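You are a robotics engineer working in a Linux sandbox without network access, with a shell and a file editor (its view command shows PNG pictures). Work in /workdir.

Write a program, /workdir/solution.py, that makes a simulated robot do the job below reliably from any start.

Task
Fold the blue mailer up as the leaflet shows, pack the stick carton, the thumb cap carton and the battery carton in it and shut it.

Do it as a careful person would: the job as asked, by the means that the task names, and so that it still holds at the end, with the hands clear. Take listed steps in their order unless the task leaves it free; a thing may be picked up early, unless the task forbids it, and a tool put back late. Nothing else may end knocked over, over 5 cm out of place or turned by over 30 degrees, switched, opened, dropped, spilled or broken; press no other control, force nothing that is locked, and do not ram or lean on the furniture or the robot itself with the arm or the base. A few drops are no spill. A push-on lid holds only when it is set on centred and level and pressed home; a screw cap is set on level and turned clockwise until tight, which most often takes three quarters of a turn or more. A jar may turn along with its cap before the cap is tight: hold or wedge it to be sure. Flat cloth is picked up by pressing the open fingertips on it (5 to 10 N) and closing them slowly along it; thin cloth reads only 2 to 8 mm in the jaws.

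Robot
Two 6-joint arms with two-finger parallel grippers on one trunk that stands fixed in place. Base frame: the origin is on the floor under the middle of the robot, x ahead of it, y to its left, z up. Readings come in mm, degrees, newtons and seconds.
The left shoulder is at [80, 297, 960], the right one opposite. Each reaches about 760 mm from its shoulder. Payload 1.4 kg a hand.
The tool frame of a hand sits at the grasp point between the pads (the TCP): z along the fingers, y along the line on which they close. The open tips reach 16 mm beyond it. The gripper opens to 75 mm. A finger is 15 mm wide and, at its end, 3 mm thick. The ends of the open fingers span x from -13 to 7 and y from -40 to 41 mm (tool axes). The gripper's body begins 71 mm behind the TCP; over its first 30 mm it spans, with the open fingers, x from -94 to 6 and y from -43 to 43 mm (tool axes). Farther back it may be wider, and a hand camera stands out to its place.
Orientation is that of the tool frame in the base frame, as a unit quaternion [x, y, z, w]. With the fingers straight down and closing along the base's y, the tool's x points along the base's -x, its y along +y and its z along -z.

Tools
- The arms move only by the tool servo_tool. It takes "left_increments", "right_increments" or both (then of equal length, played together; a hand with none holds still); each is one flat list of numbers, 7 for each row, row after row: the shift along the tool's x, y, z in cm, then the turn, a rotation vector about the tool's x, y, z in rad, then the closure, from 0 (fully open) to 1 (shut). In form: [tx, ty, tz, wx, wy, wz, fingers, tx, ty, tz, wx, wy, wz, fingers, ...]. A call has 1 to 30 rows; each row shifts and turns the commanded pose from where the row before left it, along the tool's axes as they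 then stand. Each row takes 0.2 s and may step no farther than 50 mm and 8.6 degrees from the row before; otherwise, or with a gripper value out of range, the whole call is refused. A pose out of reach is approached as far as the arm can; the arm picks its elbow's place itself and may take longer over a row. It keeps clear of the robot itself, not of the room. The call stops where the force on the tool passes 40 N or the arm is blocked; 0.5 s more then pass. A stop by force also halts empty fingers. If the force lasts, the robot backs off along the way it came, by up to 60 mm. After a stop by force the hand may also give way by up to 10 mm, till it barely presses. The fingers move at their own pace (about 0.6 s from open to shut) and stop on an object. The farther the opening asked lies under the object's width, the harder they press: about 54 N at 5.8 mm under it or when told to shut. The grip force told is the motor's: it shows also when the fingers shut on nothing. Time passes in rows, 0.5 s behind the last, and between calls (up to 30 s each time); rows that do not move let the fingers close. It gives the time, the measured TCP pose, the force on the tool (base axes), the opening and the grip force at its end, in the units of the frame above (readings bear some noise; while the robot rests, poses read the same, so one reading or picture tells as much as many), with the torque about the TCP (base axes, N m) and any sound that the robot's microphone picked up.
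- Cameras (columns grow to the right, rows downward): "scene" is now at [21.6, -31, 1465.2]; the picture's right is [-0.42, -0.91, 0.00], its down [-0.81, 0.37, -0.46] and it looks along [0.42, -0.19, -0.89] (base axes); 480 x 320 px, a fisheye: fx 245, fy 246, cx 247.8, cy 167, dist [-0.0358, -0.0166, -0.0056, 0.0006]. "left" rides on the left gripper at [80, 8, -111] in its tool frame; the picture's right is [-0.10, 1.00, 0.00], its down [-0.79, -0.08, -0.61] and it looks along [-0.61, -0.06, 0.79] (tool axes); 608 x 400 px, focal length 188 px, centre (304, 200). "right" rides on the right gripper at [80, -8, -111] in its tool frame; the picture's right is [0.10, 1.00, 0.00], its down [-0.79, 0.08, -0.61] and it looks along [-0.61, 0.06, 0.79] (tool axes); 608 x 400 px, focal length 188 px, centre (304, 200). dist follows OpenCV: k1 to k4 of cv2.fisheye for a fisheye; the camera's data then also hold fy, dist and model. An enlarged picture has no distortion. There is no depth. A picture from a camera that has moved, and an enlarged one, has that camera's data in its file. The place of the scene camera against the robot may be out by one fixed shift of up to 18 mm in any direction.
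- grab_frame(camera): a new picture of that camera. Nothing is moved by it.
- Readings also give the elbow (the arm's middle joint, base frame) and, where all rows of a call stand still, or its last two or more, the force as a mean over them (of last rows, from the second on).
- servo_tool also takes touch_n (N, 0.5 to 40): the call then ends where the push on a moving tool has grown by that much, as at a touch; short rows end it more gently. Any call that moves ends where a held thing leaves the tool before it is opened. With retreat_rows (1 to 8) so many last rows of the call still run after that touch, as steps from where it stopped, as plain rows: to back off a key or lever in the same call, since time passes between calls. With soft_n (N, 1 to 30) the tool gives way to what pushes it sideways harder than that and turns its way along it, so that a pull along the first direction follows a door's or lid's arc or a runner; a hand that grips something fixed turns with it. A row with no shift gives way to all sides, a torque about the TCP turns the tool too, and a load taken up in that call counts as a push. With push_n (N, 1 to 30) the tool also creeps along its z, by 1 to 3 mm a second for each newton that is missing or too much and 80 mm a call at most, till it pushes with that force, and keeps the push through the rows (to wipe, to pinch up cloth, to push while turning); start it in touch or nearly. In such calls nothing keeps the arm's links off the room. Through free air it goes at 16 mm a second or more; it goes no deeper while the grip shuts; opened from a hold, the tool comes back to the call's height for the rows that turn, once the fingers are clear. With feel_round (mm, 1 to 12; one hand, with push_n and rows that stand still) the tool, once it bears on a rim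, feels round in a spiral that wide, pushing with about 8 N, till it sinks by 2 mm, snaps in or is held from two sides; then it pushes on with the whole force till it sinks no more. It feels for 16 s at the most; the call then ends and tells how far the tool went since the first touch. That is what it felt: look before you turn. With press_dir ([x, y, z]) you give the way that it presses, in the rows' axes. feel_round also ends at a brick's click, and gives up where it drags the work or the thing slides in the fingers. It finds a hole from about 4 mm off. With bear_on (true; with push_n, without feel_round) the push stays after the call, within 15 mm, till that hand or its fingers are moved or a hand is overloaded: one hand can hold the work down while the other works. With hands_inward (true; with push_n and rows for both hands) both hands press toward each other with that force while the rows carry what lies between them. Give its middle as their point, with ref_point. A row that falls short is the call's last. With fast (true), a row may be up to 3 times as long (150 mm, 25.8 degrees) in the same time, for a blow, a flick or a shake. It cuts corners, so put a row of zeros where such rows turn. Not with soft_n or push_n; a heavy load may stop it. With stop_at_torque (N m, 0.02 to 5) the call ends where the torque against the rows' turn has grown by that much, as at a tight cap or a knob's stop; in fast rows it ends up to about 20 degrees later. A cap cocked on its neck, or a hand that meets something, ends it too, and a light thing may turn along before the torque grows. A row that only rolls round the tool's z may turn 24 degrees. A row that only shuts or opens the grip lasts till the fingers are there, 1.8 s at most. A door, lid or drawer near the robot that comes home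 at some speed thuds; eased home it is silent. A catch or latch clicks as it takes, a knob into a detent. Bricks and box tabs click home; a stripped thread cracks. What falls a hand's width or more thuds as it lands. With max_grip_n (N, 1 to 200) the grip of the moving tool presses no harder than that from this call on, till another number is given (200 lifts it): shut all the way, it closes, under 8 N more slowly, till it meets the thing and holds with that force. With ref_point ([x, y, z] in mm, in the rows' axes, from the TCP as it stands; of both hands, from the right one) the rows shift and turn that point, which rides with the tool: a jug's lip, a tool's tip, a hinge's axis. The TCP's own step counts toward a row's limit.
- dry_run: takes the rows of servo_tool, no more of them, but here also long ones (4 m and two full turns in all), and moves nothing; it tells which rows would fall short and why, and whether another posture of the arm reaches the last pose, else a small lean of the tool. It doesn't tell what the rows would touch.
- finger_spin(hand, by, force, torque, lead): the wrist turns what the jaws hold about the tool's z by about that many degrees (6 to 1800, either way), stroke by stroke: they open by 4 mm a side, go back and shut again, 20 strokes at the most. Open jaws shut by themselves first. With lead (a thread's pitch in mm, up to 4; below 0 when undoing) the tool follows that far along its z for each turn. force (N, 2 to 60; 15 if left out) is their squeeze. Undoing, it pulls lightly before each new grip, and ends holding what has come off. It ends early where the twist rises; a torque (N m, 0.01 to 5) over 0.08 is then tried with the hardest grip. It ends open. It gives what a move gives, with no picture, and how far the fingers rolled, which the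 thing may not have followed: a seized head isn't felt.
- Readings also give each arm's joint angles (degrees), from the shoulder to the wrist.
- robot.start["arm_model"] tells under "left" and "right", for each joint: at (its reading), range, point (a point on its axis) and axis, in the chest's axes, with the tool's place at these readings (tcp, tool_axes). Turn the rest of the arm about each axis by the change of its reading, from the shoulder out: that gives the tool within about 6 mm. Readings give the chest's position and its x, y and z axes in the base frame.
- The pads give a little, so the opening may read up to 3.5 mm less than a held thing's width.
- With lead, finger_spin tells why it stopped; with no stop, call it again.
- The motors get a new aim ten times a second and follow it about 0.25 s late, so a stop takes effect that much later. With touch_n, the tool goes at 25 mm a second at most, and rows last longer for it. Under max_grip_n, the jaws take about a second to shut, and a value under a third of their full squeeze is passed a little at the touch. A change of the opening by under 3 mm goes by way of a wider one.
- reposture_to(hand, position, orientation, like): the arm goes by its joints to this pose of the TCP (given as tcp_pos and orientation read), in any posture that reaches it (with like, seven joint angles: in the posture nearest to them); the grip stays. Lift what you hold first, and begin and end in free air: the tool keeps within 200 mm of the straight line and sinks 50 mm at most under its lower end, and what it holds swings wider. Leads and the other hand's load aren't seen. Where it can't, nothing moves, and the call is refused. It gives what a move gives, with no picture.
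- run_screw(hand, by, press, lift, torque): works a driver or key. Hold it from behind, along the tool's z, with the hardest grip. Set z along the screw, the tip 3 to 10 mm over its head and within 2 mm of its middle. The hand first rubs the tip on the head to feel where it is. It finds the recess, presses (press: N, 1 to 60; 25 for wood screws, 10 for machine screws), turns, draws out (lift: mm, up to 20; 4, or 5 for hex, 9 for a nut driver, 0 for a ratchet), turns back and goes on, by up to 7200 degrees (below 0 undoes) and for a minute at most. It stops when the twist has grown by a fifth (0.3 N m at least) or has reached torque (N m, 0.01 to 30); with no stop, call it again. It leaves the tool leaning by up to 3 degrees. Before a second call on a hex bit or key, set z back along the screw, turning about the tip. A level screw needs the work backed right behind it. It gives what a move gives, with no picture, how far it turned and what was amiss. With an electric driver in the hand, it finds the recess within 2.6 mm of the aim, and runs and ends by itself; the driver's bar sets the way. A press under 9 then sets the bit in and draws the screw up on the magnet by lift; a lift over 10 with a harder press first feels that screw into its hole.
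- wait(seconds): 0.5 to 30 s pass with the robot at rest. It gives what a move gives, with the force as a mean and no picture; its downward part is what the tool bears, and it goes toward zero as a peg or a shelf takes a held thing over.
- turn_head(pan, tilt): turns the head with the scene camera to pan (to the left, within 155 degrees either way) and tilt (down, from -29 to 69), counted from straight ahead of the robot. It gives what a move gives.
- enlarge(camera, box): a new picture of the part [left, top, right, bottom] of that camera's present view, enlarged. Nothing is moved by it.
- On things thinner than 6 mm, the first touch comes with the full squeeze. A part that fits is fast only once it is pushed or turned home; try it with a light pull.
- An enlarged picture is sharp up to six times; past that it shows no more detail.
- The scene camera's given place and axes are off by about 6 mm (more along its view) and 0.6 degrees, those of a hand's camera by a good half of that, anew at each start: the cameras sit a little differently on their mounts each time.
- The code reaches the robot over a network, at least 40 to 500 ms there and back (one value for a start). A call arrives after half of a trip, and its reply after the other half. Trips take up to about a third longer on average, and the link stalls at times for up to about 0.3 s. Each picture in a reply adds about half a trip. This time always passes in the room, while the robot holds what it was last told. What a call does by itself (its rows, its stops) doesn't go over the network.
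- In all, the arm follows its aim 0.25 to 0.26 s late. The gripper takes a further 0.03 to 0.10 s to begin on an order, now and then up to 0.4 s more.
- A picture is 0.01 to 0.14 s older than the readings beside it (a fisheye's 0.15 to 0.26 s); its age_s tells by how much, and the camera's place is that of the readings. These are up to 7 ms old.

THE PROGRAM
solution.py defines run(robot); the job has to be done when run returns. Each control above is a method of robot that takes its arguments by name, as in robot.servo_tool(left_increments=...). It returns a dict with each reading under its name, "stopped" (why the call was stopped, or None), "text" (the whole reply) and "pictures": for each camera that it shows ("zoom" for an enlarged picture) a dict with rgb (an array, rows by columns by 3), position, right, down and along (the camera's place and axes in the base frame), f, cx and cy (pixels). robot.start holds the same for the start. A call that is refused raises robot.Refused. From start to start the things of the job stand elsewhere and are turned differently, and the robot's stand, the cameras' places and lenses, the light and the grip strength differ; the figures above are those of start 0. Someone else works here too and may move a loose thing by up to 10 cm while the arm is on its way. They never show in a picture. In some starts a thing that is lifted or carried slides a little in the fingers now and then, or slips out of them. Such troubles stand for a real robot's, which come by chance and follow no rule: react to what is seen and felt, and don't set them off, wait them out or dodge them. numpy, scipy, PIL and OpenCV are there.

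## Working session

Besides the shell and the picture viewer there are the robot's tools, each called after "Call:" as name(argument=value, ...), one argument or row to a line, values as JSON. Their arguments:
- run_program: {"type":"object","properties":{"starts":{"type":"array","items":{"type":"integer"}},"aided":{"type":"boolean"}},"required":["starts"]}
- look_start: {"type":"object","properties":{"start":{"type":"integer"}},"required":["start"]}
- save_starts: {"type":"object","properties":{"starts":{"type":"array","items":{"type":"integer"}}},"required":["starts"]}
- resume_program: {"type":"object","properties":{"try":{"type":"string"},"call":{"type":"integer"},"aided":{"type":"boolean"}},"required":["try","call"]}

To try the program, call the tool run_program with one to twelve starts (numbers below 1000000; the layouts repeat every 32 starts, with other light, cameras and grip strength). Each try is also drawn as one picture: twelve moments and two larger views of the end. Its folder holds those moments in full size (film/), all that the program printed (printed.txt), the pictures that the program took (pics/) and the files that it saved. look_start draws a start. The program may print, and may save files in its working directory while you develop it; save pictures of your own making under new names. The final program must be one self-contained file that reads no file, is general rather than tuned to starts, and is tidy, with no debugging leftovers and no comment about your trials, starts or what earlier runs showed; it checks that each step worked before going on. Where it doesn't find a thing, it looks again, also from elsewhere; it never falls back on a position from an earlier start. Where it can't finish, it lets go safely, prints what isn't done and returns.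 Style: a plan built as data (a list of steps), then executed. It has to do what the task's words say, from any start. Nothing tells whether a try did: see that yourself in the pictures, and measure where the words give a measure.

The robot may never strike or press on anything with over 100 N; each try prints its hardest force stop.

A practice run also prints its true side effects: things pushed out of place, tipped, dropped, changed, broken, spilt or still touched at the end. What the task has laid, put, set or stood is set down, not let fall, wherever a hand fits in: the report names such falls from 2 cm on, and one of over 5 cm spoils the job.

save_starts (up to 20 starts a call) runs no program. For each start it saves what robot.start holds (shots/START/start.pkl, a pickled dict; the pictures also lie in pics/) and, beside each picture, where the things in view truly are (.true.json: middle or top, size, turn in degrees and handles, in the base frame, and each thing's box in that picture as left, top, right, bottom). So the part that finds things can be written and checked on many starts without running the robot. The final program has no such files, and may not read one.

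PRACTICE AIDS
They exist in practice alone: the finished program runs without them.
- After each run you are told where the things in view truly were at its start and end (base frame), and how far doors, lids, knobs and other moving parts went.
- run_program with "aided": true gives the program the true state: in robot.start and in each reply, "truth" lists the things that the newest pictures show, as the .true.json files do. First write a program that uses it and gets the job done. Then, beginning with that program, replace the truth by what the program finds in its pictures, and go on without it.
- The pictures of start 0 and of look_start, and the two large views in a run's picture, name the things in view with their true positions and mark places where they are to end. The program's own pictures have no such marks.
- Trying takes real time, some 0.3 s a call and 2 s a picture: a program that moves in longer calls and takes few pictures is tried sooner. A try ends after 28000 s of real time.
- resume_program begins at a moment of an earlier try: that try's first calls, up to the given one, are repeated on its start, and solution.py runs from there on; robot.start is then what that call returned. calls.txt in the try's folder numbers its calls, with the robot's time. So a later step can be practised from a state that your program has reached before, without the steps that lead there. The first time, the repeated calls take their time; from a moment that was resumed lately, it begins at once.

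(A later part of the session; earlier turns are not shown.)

```bash
cd /workdir; ls; ls dev; cat mk.sh
```

```text
__pycache__
cal.pkl
dev
dryb.pkl
last.sh
m.png
mk.sh
mont.py
pics
rect.png
rect_raw.png
runs
shots
solution.py
start0
zs.sh
an1.py
an2.py
an3.py
an4.py
an5.py
an6.py
base.py
dbg.py
e1.py
e2.py
e3.py
e4.py
e5.py
e6.py
fake.py
lay.py
lay2.py
off.py
p0_geom.py
p1_arm.py
p2_vision.py
p3_calib.py
p4_job.py
st.py
vis0.py
x1.py
x10.py
x11.py
x2.py
x3.py
x4.py
x5.py
x6.py
x7.py
x8.py
x9.py
xlib.py
#!/bin/bash
# mk.sh experiment.py [run_dir state_name]
cd /workdir; cat dev/p[0-9]* dev/dbg.py dev/xlib.py $1 > solution.py
if [ -n "$2" ]; then python3 - "$2" "$3" <<'P'
import sys,base64,pickle,glob
d=sorted(glob.glob(f'runs/{sys.argv[1]}*'))[-1]
b=open(f'{d}/st_{sys.argv[2]}.pkl','rb').read()
open('solution.py','a').write(f"\nSTATE={base64.b64encode(b)!r}\n"); print('resume',d,'call',pickle.loads(b)['n'])
P
fi
python3 -m py_compile solution.py
```

```bash
cd /workdir; cat dev/p0_geom.py dev/p1_arm.py
```

```text
import cv2
import numpy as np
from scipy.optimize import least_squares
from scipy.spatial.transform import Rotation

HANDS = {"left": 1, "right": -1}
X, Y, Z = np.eye(3)


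class Failed(Exception):
    """A step that could not be done."""


# ---------------------------------------------------------------- geometry

def vec(*values):
    return np.hstack(values).astype(float)


def unit(v):
    v = np.asarray(v, float)
    return v / np.linalg.norm(v)


def turn(rotvec):
    """Rotation matrix of a rotation vector in degrees."""
    return cv2.Rodrigues(np.radians(np.asarray(rotvec, float)))[0]


def turn_of(R):
    """Rotation vector, in degrees, of a rotation matrix."""
    return np.degrees(Rotation.from_matrix(R).as_rotvec())


def cos(deg):
    return np.cos(np.radians(deg))


def sin(deg):
    return np.sin(np.radians(deg))


def heading(v):
    return np.degrees(np.arctan2(v[1], v[0]))


def wrap(deg, period=360):
    return (deg + period / 2) % period - period / 2


def lean(azimuth, tilt):
    """The downward direction, leant by tilt so that it points toward azimuth."""
    return vec(sin(tilt) * cos(azimuth), sin(tilt) * sin(azimuth), -cos(tilt))


def tool_axes(z, x):
    """Tool axes with the fingers along z and the camera's side toward x."""
    z = unit(z)
    y = unit(np.cross(z, x))
    return np.column_stack([np.cross(y, z), y, z])


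class Frame:
    """A rigid placement: origin p and axes R."""

    def __init__(self, p=(0, 0, 0), R=np.eye(3)):
        self.p, self.R = np.array(p, float), np.array(R, float)

    def __call__(self, points):
        return np.asarray(points, float) @ self.R.T + self.p

    def __matmul__(self, other):
        return Frame(self(other.p), self.R @ other.R)

    def inverse(self):
        return Frame(-self.R.T @ self.p, self.R.T)

    def toward(self, other, share):
        return Frame(self.p + share * (other.p - self.p), self.R @ turn(share * turn_of(self.R.T @ other.R)))


def level_frame(x, y, z, yaw):
    return Frame((x, y, z), turn(Z * yaw))


# -------------------------------------------------------------- kinematics

WRIST_TO_TCP = vec(44, 0, 166.3)
TIP = vec(0, 0, 16)
OPENING = 75.0


def shoulder(hand):
    return vec(60, 300 * HANDS[hand], 960)


def chain(hand, q):
    """Tool frame, joint points and joint axes at the angles q."""
    s = HANDS[hand]
    links = (((0, 0, 0), -s * Z, 0), ((20, 0, 0), Y, 0), ((0, 0, 264), Y, 0),
             ((-60, 0, 245), Y, 0), ((0, 0, 74), -s * X, 90), ((0, 0, 0), -s * Z, 0))
    p, R, points, axes = shoulder(hand), np.eye(3), [], []
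    for angle, (link, axis, zero) in zip(q, links):
        p = p + R @ link
        points.append(p)
        axes.append(R @ axis)
        R = R @ turn(axis * (angle - zero))
    return Frame(p + R @ WRIST_TO_TCP, R), np.array(points), np.array(axes)


def solve_joints(hand, tool):
    """Joint angles for a tool frame, and how far (degrees) they stay from their limits."""
    s = HANDS[hand]
    wrist = tool(-WRIST_TO_TCP) - shoulder(hand)
    yaw = heading(wrist)
    M = turn(-Z * yaw) @ tool.R
    pitch = wrap(np.degrees(np.arctan2(M[0, 2], M[2, 2])) - 120) + 120
    side = -np.degrees(np.arcsin(np.clip(M[1, 2], -1, 1)))
    roll = np.degrees(np.arctan2(M[1, 0], M[1, 1]))
    r, z = np.hypot(*wrist[:2]) - 20 - 74 * sin(pitch), wrist[2] - 74 * cos(pitch)
    upper, fore, span = 264.0, 252.24, np.hypot(r, z)
    bend = np.arccos(np.clip((span ** 2 - upper ** 2 - fore ** 2) / (2 * upper * fore), -1, 1))
    lift = np.degrees(np.arctan2(r, z) - np.arctan2(fore * np.sin(bend), upper + fore * np.cos(bend)))
    elbow = np.degrees(bend) + 13.76
    q = vec(-s * yaw, lift, elbow, pitch - lift - elbow, 90 - s * side, -s * roll)
    margin = min(88 - abs(q[3]), 88 - abs(side), 118 - abs(roll), 175 - elbow, (upper + fore - span) / 2)
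    return q, margin


HAND_POINTS = np.array([(0, 0, 10), (88, 0, -124), (-70, 0, -85), (-44, 0, -130), (-20, 45, -65), (-20, -45, -65),
                        -WRIST_TO_TCP])
HAND_RADII = vec(0, 3, 24, 15, 0, 0, 15)


def chest_clearance(tool):
    """How far (mm) the hand stays from the robot's chest."""
    points = tool(HAND_POINTS)
    return (np.hypot(np.maximum(points[:, 0] - 135, 0), np.maximum(points[:, 2] - 875, 0)) - 42 - HAND_RADII).min()


def joint_torques(points, axes, at, force):
    return np.cross(axes, at - points) @ force / 1000


def gravity_torques(tool, points, axes):
    masses = ((1.5, points[1:3].mean(0), 2), (1.0, points[2:4].mean(0), 3), (0.45, points[3], 3),
              (0.4, points[4], 4), (0.7, tool((-40, 0, -95)), 6))
    return sum(joint_torques(points, axes, at, -9.81 * kg * Z) * (np.arange(6) < n) for kg, at, n in masses)


# -------------------------------------------------------------------- arms

STIFFNESS = np.radians([80, 80, 80, 15, 10, 10])
TRAIL = vec(0.22, 0.75, 0.45, 0.33, 0.45, 0.38)
SAG = vec(0, 0.1, 0.1, 0.45, 0.15, 0)


class Aim:
    """A waypoint: a tool frame, the opening and the force that the fingertips are to give."""

    def __init__(self, tool, opening=0.0, force=(0, 0, 0), touch=TIP, step=None):
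        self.tool, self.opening, self.force = tool, float(opening), np.array(force, float)
        self.touch, self.step = np.array(touch, float), step

    def slowly(self, step=4):
        return Aim(self.tool, self.opening, self.force, self.touch, step)

    def toward(self, other, share):
        return Aim(self.tool.toward(other.tool, share), self.opening + share * (other.opening - self.opening),
                   self.force + share * (other.force - self.force), self.touch + share * (other.touch - self.touch))

    def shifted(self, shift, force=(0, 0, 0)):
        return Aim(Frame(self.tool.p + shift, self.tool.R), self.opening, force, self.touch)

    def opened(self, opening):
        return Aim(self.tool, opening, self.force, self.touch)


class Arm:
    """One arm: what it reads, what it was told, and how both differ from where it truly is."""

    def __init__(self, hand, reply):
        self.hand = hand
        self.errors = np.zeros(18)
        self.read(reply)
        self.settle()

    def read(self, reply):
        self.reading = Frame(reply[self.hand + "_tcp_pos"],
                             Rotation.from_quat(reply[self.hand + "_orientation"]).as_matrix())
        self.opening = reply[self.hand + "_grip_width"]
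        self.force = vec(reply[self.hand + "_wrist_force"])

    def settle(self):
        """Take the measured pose as the commanded one, as the robot does after a stop."""
        self.command = self.reading
        self.aim = Aim(self.tool, getattr(self, "aim", self).opening)
        self.joints = solve_joints(self.hand, self.reading)[0]
        self.slack = np.zeros(6)

    def base_error(self, errors):
        pivot = shoulder(self.hand)
        return Frame(pivot + errors[:3], turn(errors[3:6])) @ Frame(-pivot)

    def true_tool(self, reading, errors):
        q = solve_joints(self.hand, reading)[0]
        q = q + errors[6:12] + SAG * gravity_torques(*chain(self.hand, q))
        return self.base_error(errors) @ chain(self.hand, q)[0]

    def mount_error(self, errors):
        return Frame(errors[12:15], turn(errors[15:18]))

    @property
    def tool(self):
        return self.true_tool(self.reading, self.errors)

    def joints_for(self, tool):
        q, margin = solve_joints(self.hand, self.base_error(self.errors).inverse() @ tool)
        return q - self.errors[6:12] - SAG * gravity_torques(*chain(self.hand, q)), margin

    def margin(self, aims):
        room = []
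        for aim in aims:
            q, margin = self.joints_for(aim.tool)
            tool = chain(self.hand, q)[0]
            room.append(min(solve_joints(self.hand, tool)[1], chest_clearance(tool)) if margin > 0 else margin)
        return min(room)

    def path(self, aims, usual):
        """The waypoints filled in so that no step is longer than step mm or 6 degrees."""
        filled, last = [], self.aim
        for aim in aims:
            step = aim.step or usual
            length = max(np.linalg.norm(aim.tool.p - last.tool.p) / step,
                         np.linalg.norm(turn_of(last.tool.R.T @ aim.tool.R)) / min(6, step / 3),
                         np.linalg.norm(aim.force - last.force) / 5)
            count = max(1, int(np.ceil(length - 1e-6)))
            filled += [last.toward(aim, (i + 1) / count) for i in range(count)]
            last = aim
        return filled

    def rows_to(self, aim):
        """Servo rows to one waypoint, leading the joints by their friction and by the wanted force."""
        q = self.joints_for(aim.tool)[0]
        tool, points, axes = chain(self.hand, q)
        self.slack = np.clip(self.slack + 2 * (q - self.joints), -TRAIL, TRAIL)
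        lead = joint_torques(points, axes, tool(aim.touch), aim.force) / STIFFNESS
        goal = chain(self.hand, q + self.slack + lead)[0]
        size = max(np.linalg.norm(goal.p - self.command.p) / 48,
                   np.linalg.norm(turn_of(self.command.R.T @ goal.R)) / 8.4)
        count, start, rows = max(1, int(np.ceil(size))), self.command, []
        for i in range(count):
            following = start.toward(goal, (i + 1) / count)
            step = self.command.inverse() @ following
            rows.append([*step.p / 10, *np.radians(turn_of(step.R)), np.clip(1 - aim.opening / OPENING, 0, 1)])
            self.command = following
        self.aim, self.joints = aim, q
        return rows


class Body:
    """The robot with both arms."""

    def __init__(self, robot):
        self.robot = robot
        self.arms = {hand: Arm(hand, robot.start) for hand in HANDS}
        self.head_error = Frame()
        self.reply = robot.start

    def note(self, reply):
        self.reply = reply
        for arm in self.arms.values():
            arm.read(reply)

    def move(self, step=30, grip=None, **ways):
        """Play lists of waypoints, one list for each hand named; False if the robot stopped early."""
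        paths = {hand: self.arms[hand].path(aims, step) for hand, aims in ways.items()}
        rows = {hand: [] for hand in paths}
        for i in range(max(map(len, paths.values()))):
            for hand, path in paths.items():
                rows[hand] += self.arms[hand].rows_to(path[min(i, len(path) - 1)])
            longest = max(map(len, rows.values()))
            for played in rows.values():
                played += [[0] * 6 + played[-1][6:]] * (longest - len(played))
        for first in range(0, longest, 30):
            self.note(self.robot.servo_tool(**({'max_grip_n': grip} if grip else {}), **{
                hand + "_increments": [float(v) for row in played[first:first + 30] for v in row]
                for hand, played in rows.items()}))
            if self.reply["stopped"] or "out of reach" in self.reply["text"]:
                self.halted()
                return False
        return True

    def halted(self):
        print("STOPPED", self.reply["stopped"] or [l for l in self.reply["text"].splitlines() if "reach" in l])
        for arm in self.arms.values():
            arm.settle()

    def swing(self, hand, aim):
        """Waypoints to an aim along a straight line of the joints."""
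        arm = self.arms[hand]
        start, end = (solve_joints(hand, a.tool)[0] for a in (arm.aim, aim))
        count = int(np.abs(end - start).max() / 5) + 1
        return [Aim(chain(hand, start + (end - start) * (i + 1) / count)[0], aim.opening) for i in range(count)]

    def reposture(self, hand, tool):
        arm = self.arms[hand]
        self.note(self.robot.reposture_to(hand=hand, position=tool.p.tolist(),
                                          orientation=Rotation.from_matrix(tool.R).as_quat().tolist()))
        arm.settle()
        arm.command = tool

    def picture(self, camera):
        data = self.robot.grab_frame(camera=camera)["pictures"][camera]
        return View(data, self.camera_error(camera))

    def camera_error(self, camera):
        if camera == "scene":
            return self.head_error
        arm = self.arms[camera]
        return arm.tool @ arm.mount_error(arm.errors) @ arm.reading.inverse()

    def face(self, point):
        """Turn the head toward a point and take a picture."""
        way = point - self.robot.start["pictures"]["scene"]["position"][2] * Z
        tilt = np.degrees(np.arctan2(-way[2], np.hypot(*way[:2])))
        self.note(self.robot.turn_head(pan=float(heading(way)), tilt=float(min(tilt, 68))))
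        self.wide = self.picture("scene")
        return self.wide

    def close_up(self, point, radius):
        """An enlarged picture from the head of what lies within radius of a point."""
        middle = self.wide.project(point)
        half = self.wide.f * radius / np.linalg.norm(point - self.wide.frame.p)
        height, width = self.wide.rgb.shape[:2]
        box = np.clip(vec(middle - half, middle + half), 0, (width, height) * 2)
        data = self.robot.enlarge(camera="scene", box=[int(v) for v in box])["pictures"]["zoom"]
        return View(data, self.head_error)
```

```bash
cd /workdir; cat dev/p2_vision.py dev/p3_calib.py dev/p4_job.py
```

```text
# ------------------------------------------------------------------ vision

class View:
    """A picture with its camera."""

    def __init__(self, data, error):
        self.rgb, self.f = data["rgb"], data["f"]
        self.scale = vec(data["f"], data.get("fy", data["f"]))
        self.centre = vec(data["cx"], data["cy"])
        self.dist = data["dist"] if data.get("model") == "fisheye" else None
        axes = Rotation.from_matrix(np.column_stack([data["right"], data["down"], data["along"]])).as_matrix()
        self.stated = Frame(data["position"], axes)
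        self.frame = error @ self.stated
        smooth = cv2.GaussianBlur(self.rgb.astype(np.float32), (0, 0), 0.7)
        self.blue = (smooth[..., 2] - smooth[..., 0]) / (smooth[..., 2] + smooth[..., 0] + 25)

    def project(self, points):
        c = (np.asarray(points, float) - self.frame.p) @ self.frame.R
        if self.dist is None:
            gain = 1 / np.maximum(c[..., 2:], 1e-3)
        else:
            r = np.linalg.norm(c[..., :2], axis=-1, keepdims=True) + 1e-9
            angle = np.arctan2(r, c[..., 2:])
            gain = angle * np.polyval([*self.dist[::-1], 1], angle ** 2) / r
        return self.centre + self.scale * gain * c[..., :2]

    def sample(self, image, pixels):
        grid = (np.clip(pixels, -1e4, 1e4) - 0.5).astype(np.float32)
        return cv2.remap(image, grid[..., 0], grid[..., 1], cv2.INTER_LINEAR)


def blank_outline():
    """The right half of the flat blank's cut edges, the card on their left."""
    ear = [(128, 54.5), (132, 58), (132, 104), (107, 118.5), (85, 120), (85, 122.3)]
    front = [(0, -111.5), (7.4, -114.6), (10.5, -122.3)] + [(x, -y) for x, y in ear[::-1]]
    side = [(132, -53), (159.5, -53), (159.8, -48.5), (235, -45.5), (235, 45.5), (159.8, 48.5), (159.5, 53), (132, 53)]
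    wing = [(76.7, 124.5), (88, 125.5), (100, 130), (112, 137.5), (125, 149.5), (138.5, 166), (138.5, 192.5),
            (76.7, 214), (76.7, 221.5), (72, 221.9)]
    tuck = [(50 + 22 * cos(a), 263.7 + 22 * sin(a)) for a in np.linspace(0, 90, 5)] + [(0, 285.7)]
    return [front, side, ear, wing + tuck]


def edge_samples(line, spacing=5):
    """Points along a polyline with their outward normals."""
    points, normals = [], []
    for a, b in zip(np.array(line[:-1], float), np.array(line[1:], float)):
        length = np.linalg.norm(b - a)
        count = int(length / spacing) if length > 6 else 0
        for share in (np.arange(count) + 0.5) / max(count, 1):
            points.append([*(a + share * (b - a)), 3])
            normals.append([(b - a)[1] / length, (a - b)[0] / length, 0])
    return np.reshape(points, (-1, 3)), np.reshape(normals, (-1, 3))


def flat_edges():
    points, normals = (np.vstack(part) for part in zip(*map(edge_samples, blank_outline())))
    return np.vstack([points, points * (-1, 1, 1)]), np.vstack([normals, normals * (-1, 1, 1)])


def find_edges(view, points, normals, reach):
    """For each model point: its pixel, the outward direction, how far off blue meets wood, and if it does."""
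    pixels = view.project(points)
    along = view.project(points + 0.5 * np.cross(Z, normals)) - pixels
    out = along[:, ::-1] * (1, -1) / (np.linalg.norm(along, axis=1, keepdims=True) + 1e-9)
    out *= np.sign(((view.project(points + 0.5 * normals) - pixels) * out).sum(1, keepdims=True))
    steps = np.arange(-reach - 3, reach + 3.01, 0.5)
    blue = view.sample(view.blue, pixels[:, None] + out[:, None] * steps[:, None])
    drop = (blue[:, 4:-8] - blue[:, 8:-4]) * (blue[:, :-12] > 0.12) * (blue[:, 12:] < -0.05)
    drop *= 1 - 0.5 * (steps[6:-6] / reach) ** 2
    best = np.clip(drop.argmax(1), 1, drop.shape[1] - 2)
    before, peak, after = (drop[np.arange(len(best)), best + i] for i in (-1, 0, 1))
    fine = 0.25 * (before - after) / np.minimum(before - 2 * peak + after, -1e-3) * (before > 0) * (after > 0)
    ahead = (points - view.frame.p) @ view.frame.R[:, 2] > 20
    return pixels, out, steps[6:-6][best] + np.clip(fine, -0.5, 0.5), (peak > 0.1) & ahead


def fit_flat(view, blank, reaches=(45, 45, 30, 20, 12, 8, 5, 4, 3, 3)):
    """Lay the flat blank's outline on a picture: its frame, the fit's information and the edge points met."""
    points, normals = flat_edges()
    for reach in reaches:
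        placed = blank(points)
        pixels, out, miss, found = find_edges(view, placed, normals @ blank.R.T, reach)
        if found.sum() < 20:
            return blank, np.zeros((6, 6)), 0
        moves = [axis for axis in np.eye(3)] + [np.cross(axis, placed - blank.p) / 100 for axis in np.eye(3)]
        J = np.column_stack([((view.project(placed + 0.1 * m) - pixels) * out).sum(1) * 10 for m in moves])
        change = np.zeros(6)
        for _ in range(6):
            weight = found / (1 + ((miss - J @ change) / max(0.5, reach / 6)) ** 2)
            information = (J.T * weight) @ J
            change = np.linalg.solve(information + np.eye(6) * 0.003 * reach, (J.T * weight) @ miss)
        blank = Frame(blank.p + change[:3], turn(np.degrees(change[3:] / 100)) @ blank.R)
    return blank, information, int((found & (np.abs(miss - J @ change) < 1)).sum())


# ------------------------------------------------------------- calibration

ERROR_SPREAD = np.repeat([15, 1.2, 2.5, 2.5, 3.5, 0.35], 3)


def calibrate(arm, blank, shots):
    """Fit the arm's errors to where its camera saw the blank from several poses."""
    def misses(errors):
        terms = [errors / ERROR_SPREAD]
        for reading, seen, root in shots:
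            expected = arm.true_tool(reading, errors) @ arm.mount_error(errors) @ seen
            terms.append(root @ vec(expected.p - blank.p, np.radians(turn_of(expected.R @ blank.R.T)) * 100))
        return np.concatenate(terms)
    arm.errors = least_squares(misses, arm.errors, x_scale=ERROR_SPREAD, loss="soft_l1", f_scale=2).x
    arm.aim = Aim(arm.true_tool(chain(arm.hand, arm.joints)[0], arm.errors), arm.aim.opening)


def sighting(body, hand, blank):
    """Where the hand's camera sees the blank, in the tool's axes, or None."""
    arm, view = body.arms[hand], body.picture(hand)
    seen, information, count = fit_flat(view, blank)
    if count < 70:
        return None
    lever = np.eye(6)
    lever[:3, 3:] = np.cross(np.eye(3), arm.tool.p - blank.p).T / 100
    spread = np.linalg.inv(information / 2 + 1e-6 * np.eye(6))
    back = np.linalg.inv(lever)
    spread = spread + back @ np.diag([0.5] * 3 + [0.25] * 3) ** 2 @ back.T
    root = np.linalg.cholesky(np.linalg.inv(spread)).T
    return arm.reading, arm.reading.inverse() @ body.camera_error(hand).inverse() @ seen, root


def park_aim(hand, opening=0):
    return Aim(Frame((270, 400 * HANDS[hand], 970), tool_axes(-Z, -X)), opening)


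def calibration_aims(arm, blank):
    """Poses over the blank, with many rolls and leans, from which the hand's camera sees it."""
    s = HANDS[arm.hand]
    for roll, azimuth, tilt in ((0, 0, 10), (-80, 90, 35), (-80, -90, 20), (0, 180, 15), (0, 0, 45),
                                (80, 90, 20), (80, -90, 35)):
        for back in np.arange(0, 1, 0.1):
            place = blank((0, 20, 90))
            place[:2] += back * (shoulder(arm.hand) - place)[:2] * 0.6
            out = heading(place - shoulder(arm.hand))
            R = tool_axes(lean(out + s * azimuth, tilt), turn(Z * (out + s * roll)) @ -X)
            aim = Aim(Frame(place, R))
            if arm.margin([aim]) > 6:
                yield aim
                break


def calibrate_arm(body, hand, blank):
    arm, shots = body.arms[hand], []
    for aim in calibration_aims(arm, blank):
        body.move(**{hand: body.swing(hand, aim) + [aim]}, step=45)
        shot = sighting(body, hand, blank)
        if shot:
            shots.append(shot)
            calibrate(arm, blank, shots)
    body.move(**{hand: body.swing(hand, park_aim(hand))}, step=45)
    return shots


# --------------------------------------------------------------------- job

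class Job:
    """What is known of the mailer, and the moves that are made on it (in the mailer's own axes)."""

    def __init__(self, robot):
        self.body = Body(robot)
        self.box = None

    def aim(self, point, R, opening=0, force=(0, 0, 0), touch=TIP):
        """The waypoint that puts the tool's point touch at a point of the mailer."""
        return Aim(self.box @ Frame(point, R) @ Frame(-vec(touch)), opening, self.box.R @ vec(force), touch)

    def move(self, step=30, **ways):
        return self.body.move(step=step, **ways)


def lower_pad(R, opening=OPENING):
    """The tip of the pad that hangs lower, in the tool's axes."""
    return vec(0, -np.sign(R[2, 1]) * opening / 2, 16)
```

```bash
cd /workdir; cat dev/dbg.py dev/xlib.py; echo ------; cat dev/x10.py; echo ------; cat dev/x11.py; cat dev/fake.py
```

```text
import pickle,base64
np.set_printoptions(precision=1,suppress=True,linewidth=170)
def true_blank(truth):
    t=[t for t in truth if t['name']=='blue mailer'][0]
    return level_frame(*t['centre'][:2],740,t['yaw'])
def short(n): return ''.join(w[0] for w in n.split()[2:]).upper()+('id' if n.endswith('lid') else '')
def angles(truth,all=False):
    o=[];m=''
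    for t in truth or []:
        if t['name']=='blue mailer': m=f"M({t['centre'][0]:.0f},{t['centre'][1]:.0f},{t['centre'][2]:.0f}) {t['yaw']:.0f} t{t['tilt']:.0f} "
        if 'now' in t and (all or abs(t['now'])>.5): o.append(short(t['name'])+f"={t['now']:.0f}")
    return m+' '.join(sorted(o))
def pack(o):
    if isinstance(o,dict): return {k:pack(v) for k,v in o.items()}
    if isinstance(o,(list,tuple)): return type(o)(pack(v) for v in o)
    if type(o).__name__ in globals() and hasattr(o,'__dict__'): return {'@':type(o).__name__,**{k:pack(v) for k,v in vars(o).items() if k not in('robot','reply')}}
    return o
def unpack(o):
    if isinstance(o,dict):
        d={k:unpack(v) for k,v in o.items() if k!='@'}
        if '@' in o: x=object.__new__(globals()[o['@']]); x.__dict__.update({'touch':TIP,'step':None} if o['@']=='Aim' else {}); x.__dict__.update(d); return x
        return d
    if isinstance(o,(list,tuple)): return type(o)(unpack(v) for v in o)
    return o
class Spy:
    def __init__(s,r): s.r=r; s.start=r.start; s.truth=r.start.get('truth'); s.n=0
    def __getattr__(s,k):
        def f(**kw):
            s.n+=1; r=getattr(s.r,k)(**kw); s.truth=r.get('truth',s.truth); return r
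        return f
STATE=None
def begin(robot,make):
    global SPY
    SPY=Spy(robot)
    if STATE is None: return make(SPY)
    d=pickle.loads(base64.b64decode(STATE)); j=unpack(d['job']); SPY.n=d['n']
    b=getattr(j,'body',j); b.robot=SPY; b.reply=robot.start; j.at_step=d['name']
    return j
def mark(j,name):
    pickle.dump(dict(job=pack(j),n=SPY.n,name=name),open(f'st_{name}.pkl','wb')); print(f'## {name} call {SPY.n}',angles(SPY.truth))
def stat(j,tag,h=None,off=TIP):
    s=''
    if h:
        a=j.body.arms[h]; I=j.box.inverse()
        s=f"tip{I(a.tool(off))} aim{I(a.aim.tool(off))} F{I.R@a.force} w{a.opening:.0f}"
    print(tag,s,angles(SPY.truth))
def shot(j,p=(0,0,40),r=190): j.body.close_up(j.box(p),r)
def best(j,hand,make,options,good=18):
    sc=[(min(good,j.body.arms[hand].margin(make(*o[1:])))-o[0],o) for o in options]
    s,o=max(sc,key=lambda t:t[0]); print('   choose',o,round(s+o[0],1))
    if s+o[0]<0: raise Failed('reach')
    return o[1:]
def padR(az,tilt,side,swing):
    z=lean(az,tilt); R=tool_axes(z,turn(Z*(az+90*side))@X); return R@turn(Y*swing)
def TT(j,hinge,az):
    hinge=vec(hinge,1.5); d=lean(az,90)
    def T(R,a,r,Fr=0,Fz=0,g=75,h=1.5,Ft=0):
        u=-d*cos(a)+Z*sin(a); n=-d*sin(a)-Z*cos(a)
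        return j.aim(hinge+r*u+h*n,R,g,-Fr*u-Fz*Z-Ft*n,lower_pad(R,g))
    return T
def hold(j,hand,p,R,F=15):
    p=vec(p,3)
    j.move(**{hand:[j.aim(p+Z*60,R),j.aim(p+Z*12,R),j.aim(p,R,0,(0,0,-2)).slowly(),j.aim(p,R,0,(0,0,-F))]})
def pinch(j,hinge,az,a,r,side,swing=0,g=0,F=(0,0,0),h=0):
    "fingers along the flap (angle a) pointing at its crease; TCP at radius r"
    d=lean(az,90); u=-d*cos(a)+Z*sin(a); n=-d*sin(a)-Z*cos(a)
    R=tool_axes(-u,side*np.cross(Z,d))@turn(Y*swing)
    return j.aim(vec(hinge,1.5)+r*u+h*n,R,g,F,(0,0,0))
def tstat(j,tag,h):
    a=j.body.arms[h]; I=j.box.inverse(); t=I@a.tool; m=I@a.aim.tool
    print(tag,f"tcp{t.p} d{t.p-m.p} rot{turn_of(t.R@m.R.T)} F{I.R@a.force} w{a.opening:.1f}",angles(SPY.truth))
def dry(j,hand,frames):
    c=j.body.arms[hand].command; rows=[]
    for f in frames:
        s=c.inverse()@f; rows+=[*s.p/10,*np.radians(turn_of(s.R)),1]; c=f
    return j.body.robot.dry_run(**{hand+'_increments':[float(v) for v in rows]})
def span(j,hand,hinge,az,L,tops,N=15,P=10,gap=4):
    b=j.body; mv=lambda w,**k:j.move(**{hand:w},**k); d=lean(az,90); ax=np.cross(Z,d)
    def A(a,side,swing,g=75,N=0,dz=0,w=75):
        R=tool_axes(-Z,side*ax)@turn(Y*swing); R=turn(ax*(a-2.3))@R
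        inner=vec(0,np.sign(R[:,1]@(turn(ax*a)@d))*w/2,16)
        return j.aim(vec(hinge,3+dz)+d*(w-L-(gap if w==75 else 0)),R,g,(0,0,-N),inner)
    side,swing=best(j,hand,lambda s,w:[A(a,s,w) for a in (0,tops[-1])],[(abs(s)*.5,sd,s) for sd in (1,-1) for s in range(-30,31,10)])
    S=lambda a,*r,**k:A(a,side,swing,*r,**k)
    mv(b.swing(hand,S(0,dz=70))+[S(0,dz=12),S(0,N=2).slowly(),S(-1,N=N),S(-1,N=N)]); tstat(j,'down',hand)
    w=L-1
    mv([S(-1,0,N,w=w)]*6,grip=P); tstat(j,'shut',hand)
    last=0
    for top in tops:
        mv([S(a,0,N,w=w) for a in range(last+5,top+1,5)]); tstat(j,f'to {top}',hand); last=top
    shot(j,vec(hinge,30),110)
    mv([S(top,75,3,w=w),S(top,75,0,w=w),S(top,75,0,w=w),S(top-15,dz=30),S(0,dz=70)],grip=200); shot(j); tstat(j,'away',hand)
def curl(j,hand,hinge,az,L,top,only=0,N=15,P=10,gap=4,stroke=55,swings=range(-40,41,10)):
    b=j.body; mv=lambda w,**k:j.move(**{hand:w},**k); d=lean(az,90); ax=np.cross(Z,d); arm=b.arms[hand]
    def A(a,side,swing,g=75,N=0,dz=0,w=75,off=0,r=0):
        R=turn(ax*a)@tool_axes(-Z,side*ax)@turn(Y*swing)
        inner=vec(0,np.sign(R[:,1]@(turn(ax*a)@d))*w/2,16)
        return j.aim(vec(hinge,3+dz)+d*off+turn(ax*a)@Z*r,R,g,(0,0,-N),inner)
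    side,swing=best(j,hand,lambda s,w:[A(a,s,w) for a in (0,stroke)]+[A(top-90,s,w,w=3,r=L-30)]*(not only),[(abs(s)*.3,sd,s) for sd in (1,-1) for s in swings],10)
    S=lambda a,*r,**k:A(a,side,swing,*r,**k)
    o=75-L-gap
    mv(b.swing(hand,S(0,dz=70,off=o))+[S(0,dz=12,off=o),S(-2.3,N=2,off=o).slowly(),S(-3,N=N,off=o),S(-3,N=N,off=o)]+[S(-3,0,N,w=L-1)]*6+[S(a,0,N,w=L-1) for a in range(0,stroke+1,5)],grip=P); tstat(j,'span',hand)
    mv([S(stroke,75,8)]*2+[S(a,75,8) for a in range(stroke,-1,-5)]+[S(0,75,8)]); tstat(j,'back',hand)
    w=L*cos(25)
    mv([S(0,0,N,w=w)]*6); tstat(j,'hook',hand); w=arm.opening
    mv([S(a,0,N,w=w) for a in range(0,stroke+1,5)]); tstat(j,'stroke',hand)
    mv([S(stroke,75,8)]*2+[S(a,75,8) for a in range(stroke,-1,-5)]+[S(0,75,8)]); tstat(j,'back',hand)
    if only: mv([S(0,75,0),S(0,75,0,dz=70)],grip=200); return
    mv([S(0,g,8,w=g).slowly(3) for g in (60,50,40,30,20,10)]+[S(0,0,8,w=3)]*3,grip=200); tstat(j,'pinch',hand)
    mv([S(a,0,8,w=3) for a in range(0,top-89,5)]); tstat(j,'top',hand); shot(j,vec(hinge,30),130)
    mv([S(a,0,3,w=3) for a in range(top-90,-6,-5)]+[S(-10,40,0,w=20,dz=5)]*3+[S(-10,40,0,w=20,dz=90)]); shot(j); tstat(j,'free',hand)
def lift(j,hand,hinge,az,L,strokes=(55,),N=13,P=6,gap=4,swings=range(-30,31,10),sides=(1,-1),skew=0):
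    b=j.body; mv=lambda w,**k:j.move(**{hand:w},**k); d=lean(az,90); ax=np.cross(Z,d); arm=b.arms[hand]; G=min(75,L+gap+2)
    def A(a,side,swing,g=G,N=0,dz=0,w=G,off=0,T=0):
        R=turn(ax*a)@turn(Z*skew)@tool_axes(-Z,side*ax)@turn(Y*swing)
        inner=vec(-7*np.sign(swing)*min(1,abs(swing)/10),np.sign(R[:,1]@(turn(ax*a)@d))*w/2,16)
        return j.aim(vec(hinge,3+dz)+d*off,R,g,T*d-N*Z,inner)
    side,swing=best(j,hand,lambda s,w:[A(a,s,w) for a in (0,max(strokes))],[(abs(s)*.3,sd,s) for sd in sides for s in swings],10)
    S=lambda a,*r,**k:A(a,side,swing,*r,**k)
    o=G-L-gap; a0=-np.degrees(3/G)-1.6
    mv(b.swing(hand,S(0,dz=70,off=o))+[S(0,dz=12,off=o),S(a0,N=2,off=o).slowly(),S(a0,N=N,off=o)]); tstat(j,'down',hand)
    for i,stroke in enumerate(strokes):
        w=L-1 if i==0 else L*cos(25); a0=a0*(i==0)
        mv([S(a0,(G+w-3)/2,N-3,w=w,T=2)]*2+[S(a0,w-3,N-3,w=w-3,T=2)]*3,grip=16); tstat(j,'near',hand)
        low=w-7
        mv([S(a0,low,N,w=w-2,T=1)]*2,grip=P); b.picture(hand); tstat(j,'shut',hand); w=max(arm.opening,w-8)
        mv([S(a,low,N,w=w) for a in (-3,-1.5,0,1.5,3,5,8,12)]); shot(j); tstat(j,'12',hand)
        if arm.opening<low+1 and 'BW' not in angles(SPY.truth): mv([S(0,G,0,dz=50)],grip=200); return False
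        mv([S(a,0,N,w=w) for a in range(15,stroke+1,5)],grip=8); shot(j); tstat(j,'stroke',hand)
        if len(strokes)==1:
            mv([S(stroke,75,6)]*3+[S(stroke,75,0),S(stroke-10,75,0,dz=40),S(10,75,0,dz=110)],grip=200); return True
        mv([S(stroke,G,6)]*2+[S(a,G,6) for a in range(stroke,-1,-5)]+[S(0,G,6)])
    mv([S(0,G,0),S(0,G,0,dz=70)],grip=200); return True
def park(j,hand): j.move(**{hand:j.body.swing(hand,park_aim(hand))},step=45)
def elastic(a): return np.radians(min(a,0.44*a+5.5))
------
def run(robot):
    j=begin(robot,Job); b=j.body
    lift(j,'left',(-30,-51.5),90,71,(50,50))
    shot(j); j.box=true_blank(SPY.truth); mark(j,'fw35')
    RH=tool_axes(-Z,X)@turn(Y*0)
    opts=[(0,sd) for sd in (1,-1)]
    H=lambda sd,F=(0,0,0),dz=0: j.aim((-25,72,3+dz),turn(Y*-25)@tool_axes(-Z,sd*X),60,F)
    sd,=best(j,'left',lambda s:[H(s)],opts)
    j.move(left=b.swing('left',H(sd,dz=80))+[H(sd,dz=12),H(sd,(0,0,-2)).slowly(),H(sd,(0,0,-22))]); stat(j,'hold','left')
    def Q(a,sp,F=0,h=0):
        u=vec(0,-cos(a),sin(a)); n=vec(0,-sin(a),-cos(a)); o=vec(28,-51.5,1.5)
        p=o+55*u+(4.5+h)*n if a>=85 else o+70*u+vec(0,-5-h,-16)
        R=turn(X*np.interp(a,(80,130),(18,5)))@turn(Y*25)@tool_axes(-Z,sp*X)
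        return j.aim(p,R,0,-F*n-Z*(3 if 85<a and F else 0))
    sp,=best(j,'right',lambda s:[Q(a,s) for a in (35,90,170)],opts)
    j.move(right=b.swing('right',Q(33,sp,h=15).shifted(Z*70))+[Q(33,sp,h=12),Q(33,sp).slowly()]); stat(j,'at','right')
    last=35
    for top in (60,90,120,150,175):
        A=list(range(last,top+1,5)); last=top
        F=[0.6*np.radians(min(a-33,0.44*a+5.5))/(0.055 if a>=85 else 0.07) for a in A]
        j.move(right=[Q(a,sp,f) for a,f in zip(A,F)],left=[H(sd,(0,-0.6*f*sin(a),-22)) for a,f in zip(A,F)]); shot(j,(0,-30,30),120); stat(j,f'to {top}','right')
    j.move(right=[Q(175,sp,18)]*2); shot(j,(0,-30,30),120); stat(j,'hard','right')
    A=list(range(170,80,-10))
    j.move(right=[Q(a,sp,(a-90)/10) for a in A]+[Q(85,sp,h=20),Q(85,sp,h=20).shifted(Z*80)],left=[H(sd,(0,0,-15))]); shot(j); stat(j,'free','right')
    j.move(left=[H(sd),H(sd,dz=100)]); shot(j); mark(j,'fw')
------
def run(robot):
    j=begin(robot,Job); b=j.body
    if j.at_step=='cal':
        lift(j,'left',(-30,-51.5),90,71,(50,50))
    if j.at_step in('cal','lifted'):
        park(j,'left')
        for hinge,L,skew,sw,P in (((77,50),72,-22,-20,12),((77,50),72,-22,-20,25)):
            if lift(j,'right',hinge,-90,L,(65,),sides=(1,),swings=(sw,),skew=skew,P=P,N=18,gap=min(4,74.9-L)): break
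            j.box=true_blank(SPY.truth)
        shot(j); j.box=true_blank(SPY.truth); mark(j,'ear')
        if 'BW' not in angles(SPY.truth): return
    RH=turn(Z*-40)@turn(X*35)@tool_axes(-Z,-Y)
    H=lambda F=(0,0,0),dz=0: j.aim((-10,-28,3+dz),RH,50,F,(7,0,16))
    j.move(left=b.swing('left',H(dz=80))+[H(dz=12),H((0,0,-2)).slowly(),H((0,0,-22))]); stat(j,'hold','left')
    def Q(a,F=0,x=None,h=0):
        u=vec(0,cos(a),sin(a)); n=vec(0,sin(a),-cos(a))
        x=np.interp(a,(20,45,70),(77,72,66)) if x is None else x
        p=vec(x,51.5,1.5)+np.interp(a,(30,80),(48,50))*u+(np.interp(a,(15,60,90,150),(5,7,8.5,5))+h)*n
        R=turn(Z*np.interp(a,(30,70),(0,2)))@turn(Y*np.interp(a,(30,90,135),(66,62,30)))@tool_axes(-Z,-Y)
        return j.aim(p,R,0,-F*n)
    j.move(right=b.swing('right',Q(18,x=155).shifted(Z*60))+[Q(18,x=155),Q(18).slowly(8)]); shot(j,(70,70,20),120); stat(j,'under','right')
    last=20
    for top in (40,60,90,120,155):
        A=list(range(last,top+1,5)); last=top
        F=[(0.25*min(elastic(a),np.radians(a-20))+0.02*cos(a))/.05+np.interp(a,(100,155),(0,6)) for a in A]
        j.move(right=[Q(a,f) for a,f in zip(A,F)],left=[H((0,0.5*f*sin(a),-22)) for a,f in zip(A,F)]); shot(j,(20,30,50),160); stat(j,f'to {top}','right')
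    A=list(range(150,80,-10))
    j.move(right=[Q(a,(a-90)/10) for a in A]+[Q(85,h=15),Q(85,h=15,x=170)],left=[H((0,0,-15))]); shot(j); stat(j,'free','right')
    j.move(left=[H(),H(dz=100)]); park(j,'left'); park(j,'right'); shot(j); mark(j,'bw')
"""offline run of solution.py against a kinematic stub: prints out-of-reach rows and row counts"""
import sys,pickle,numpy as np,os
from scipy.spatial.transform import Rotation
src=open('/workdir/solution.py').read(); G={'__name__':'sol'}; exec(src,G)
Frame,turn=G['Frame'],G['turn']
class Fake:
    def __init__(s):
        s.start=pickle.load(open('/workdir/shots/11/start.pkl','rb')); s.n=0; s.job=None; s.w={'left':75,'right':75}
    def reply(s):
        r=dict(s.start); b=s.job.body; r['text']=''; r['stopped']=None
        for h,a in b.arms.items():
            t=G['chain'](h,a.joints)[0]
            r[h+'_tcp_pos']=t.p; r[h+'_orientation']=Rotation.from_matrix(t.R).as_quat(); r[h+'_grip_width']=a.aim.opening; r[h+'_wrist_force']=[0,0,0]
        B=s.job.box; r['truth']=[dict(name='blue mailer',centre=list(B.p),yaw=G['heading'](B.R[:,0]),tilt=0)]
        r['pictures']=dict(r['pictures'],zoom=r['pictures']['scene'])
        return r
    def servo_tool(s,**k):
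        s.n+=1
        if '-v' in sys.argv: print('   [call',s.n,{a:len(v)//7 for a,v in k.items() if 'incr' in a},']')
        return s.reply()
    def __getattr__(s,k): return lambda **kw: s.reply()
F=Fake()
ob=G['begin']
def begin(robot,make):
    j=ob(robot,make); F.job=j; G['SPY'].truth=F.reply()['truth']; return j
G['begin']=begin
G['mark']=lambda j,n:print('##',n)
orows=G['Arm'].rows_to; cnt={'left':0,'right':0}
def rows_to(a,aim):
    r=orows(a,aim); m=G['solve_joints'](a.hand,a.command)[1]; c=G['chest_clearance'](a.command); cnt[a.hand]+=len(r)
    if min(m,c)<3: print(f'   !! {a.hand} margin {m:.0f} chest {c:.0f} at',F.job.box.inverse()(aim.tool.p))
    if '-r' in sys.argv: print('      row',cnt[a.hand],a.hand,F.job.box.inverse()(aim.tool(aim.touch)),aim.opening,aim.force)
    return r
G['Arm'].rows_to=rows_to
os.chdir('/tmp'); G['run'](F)
```

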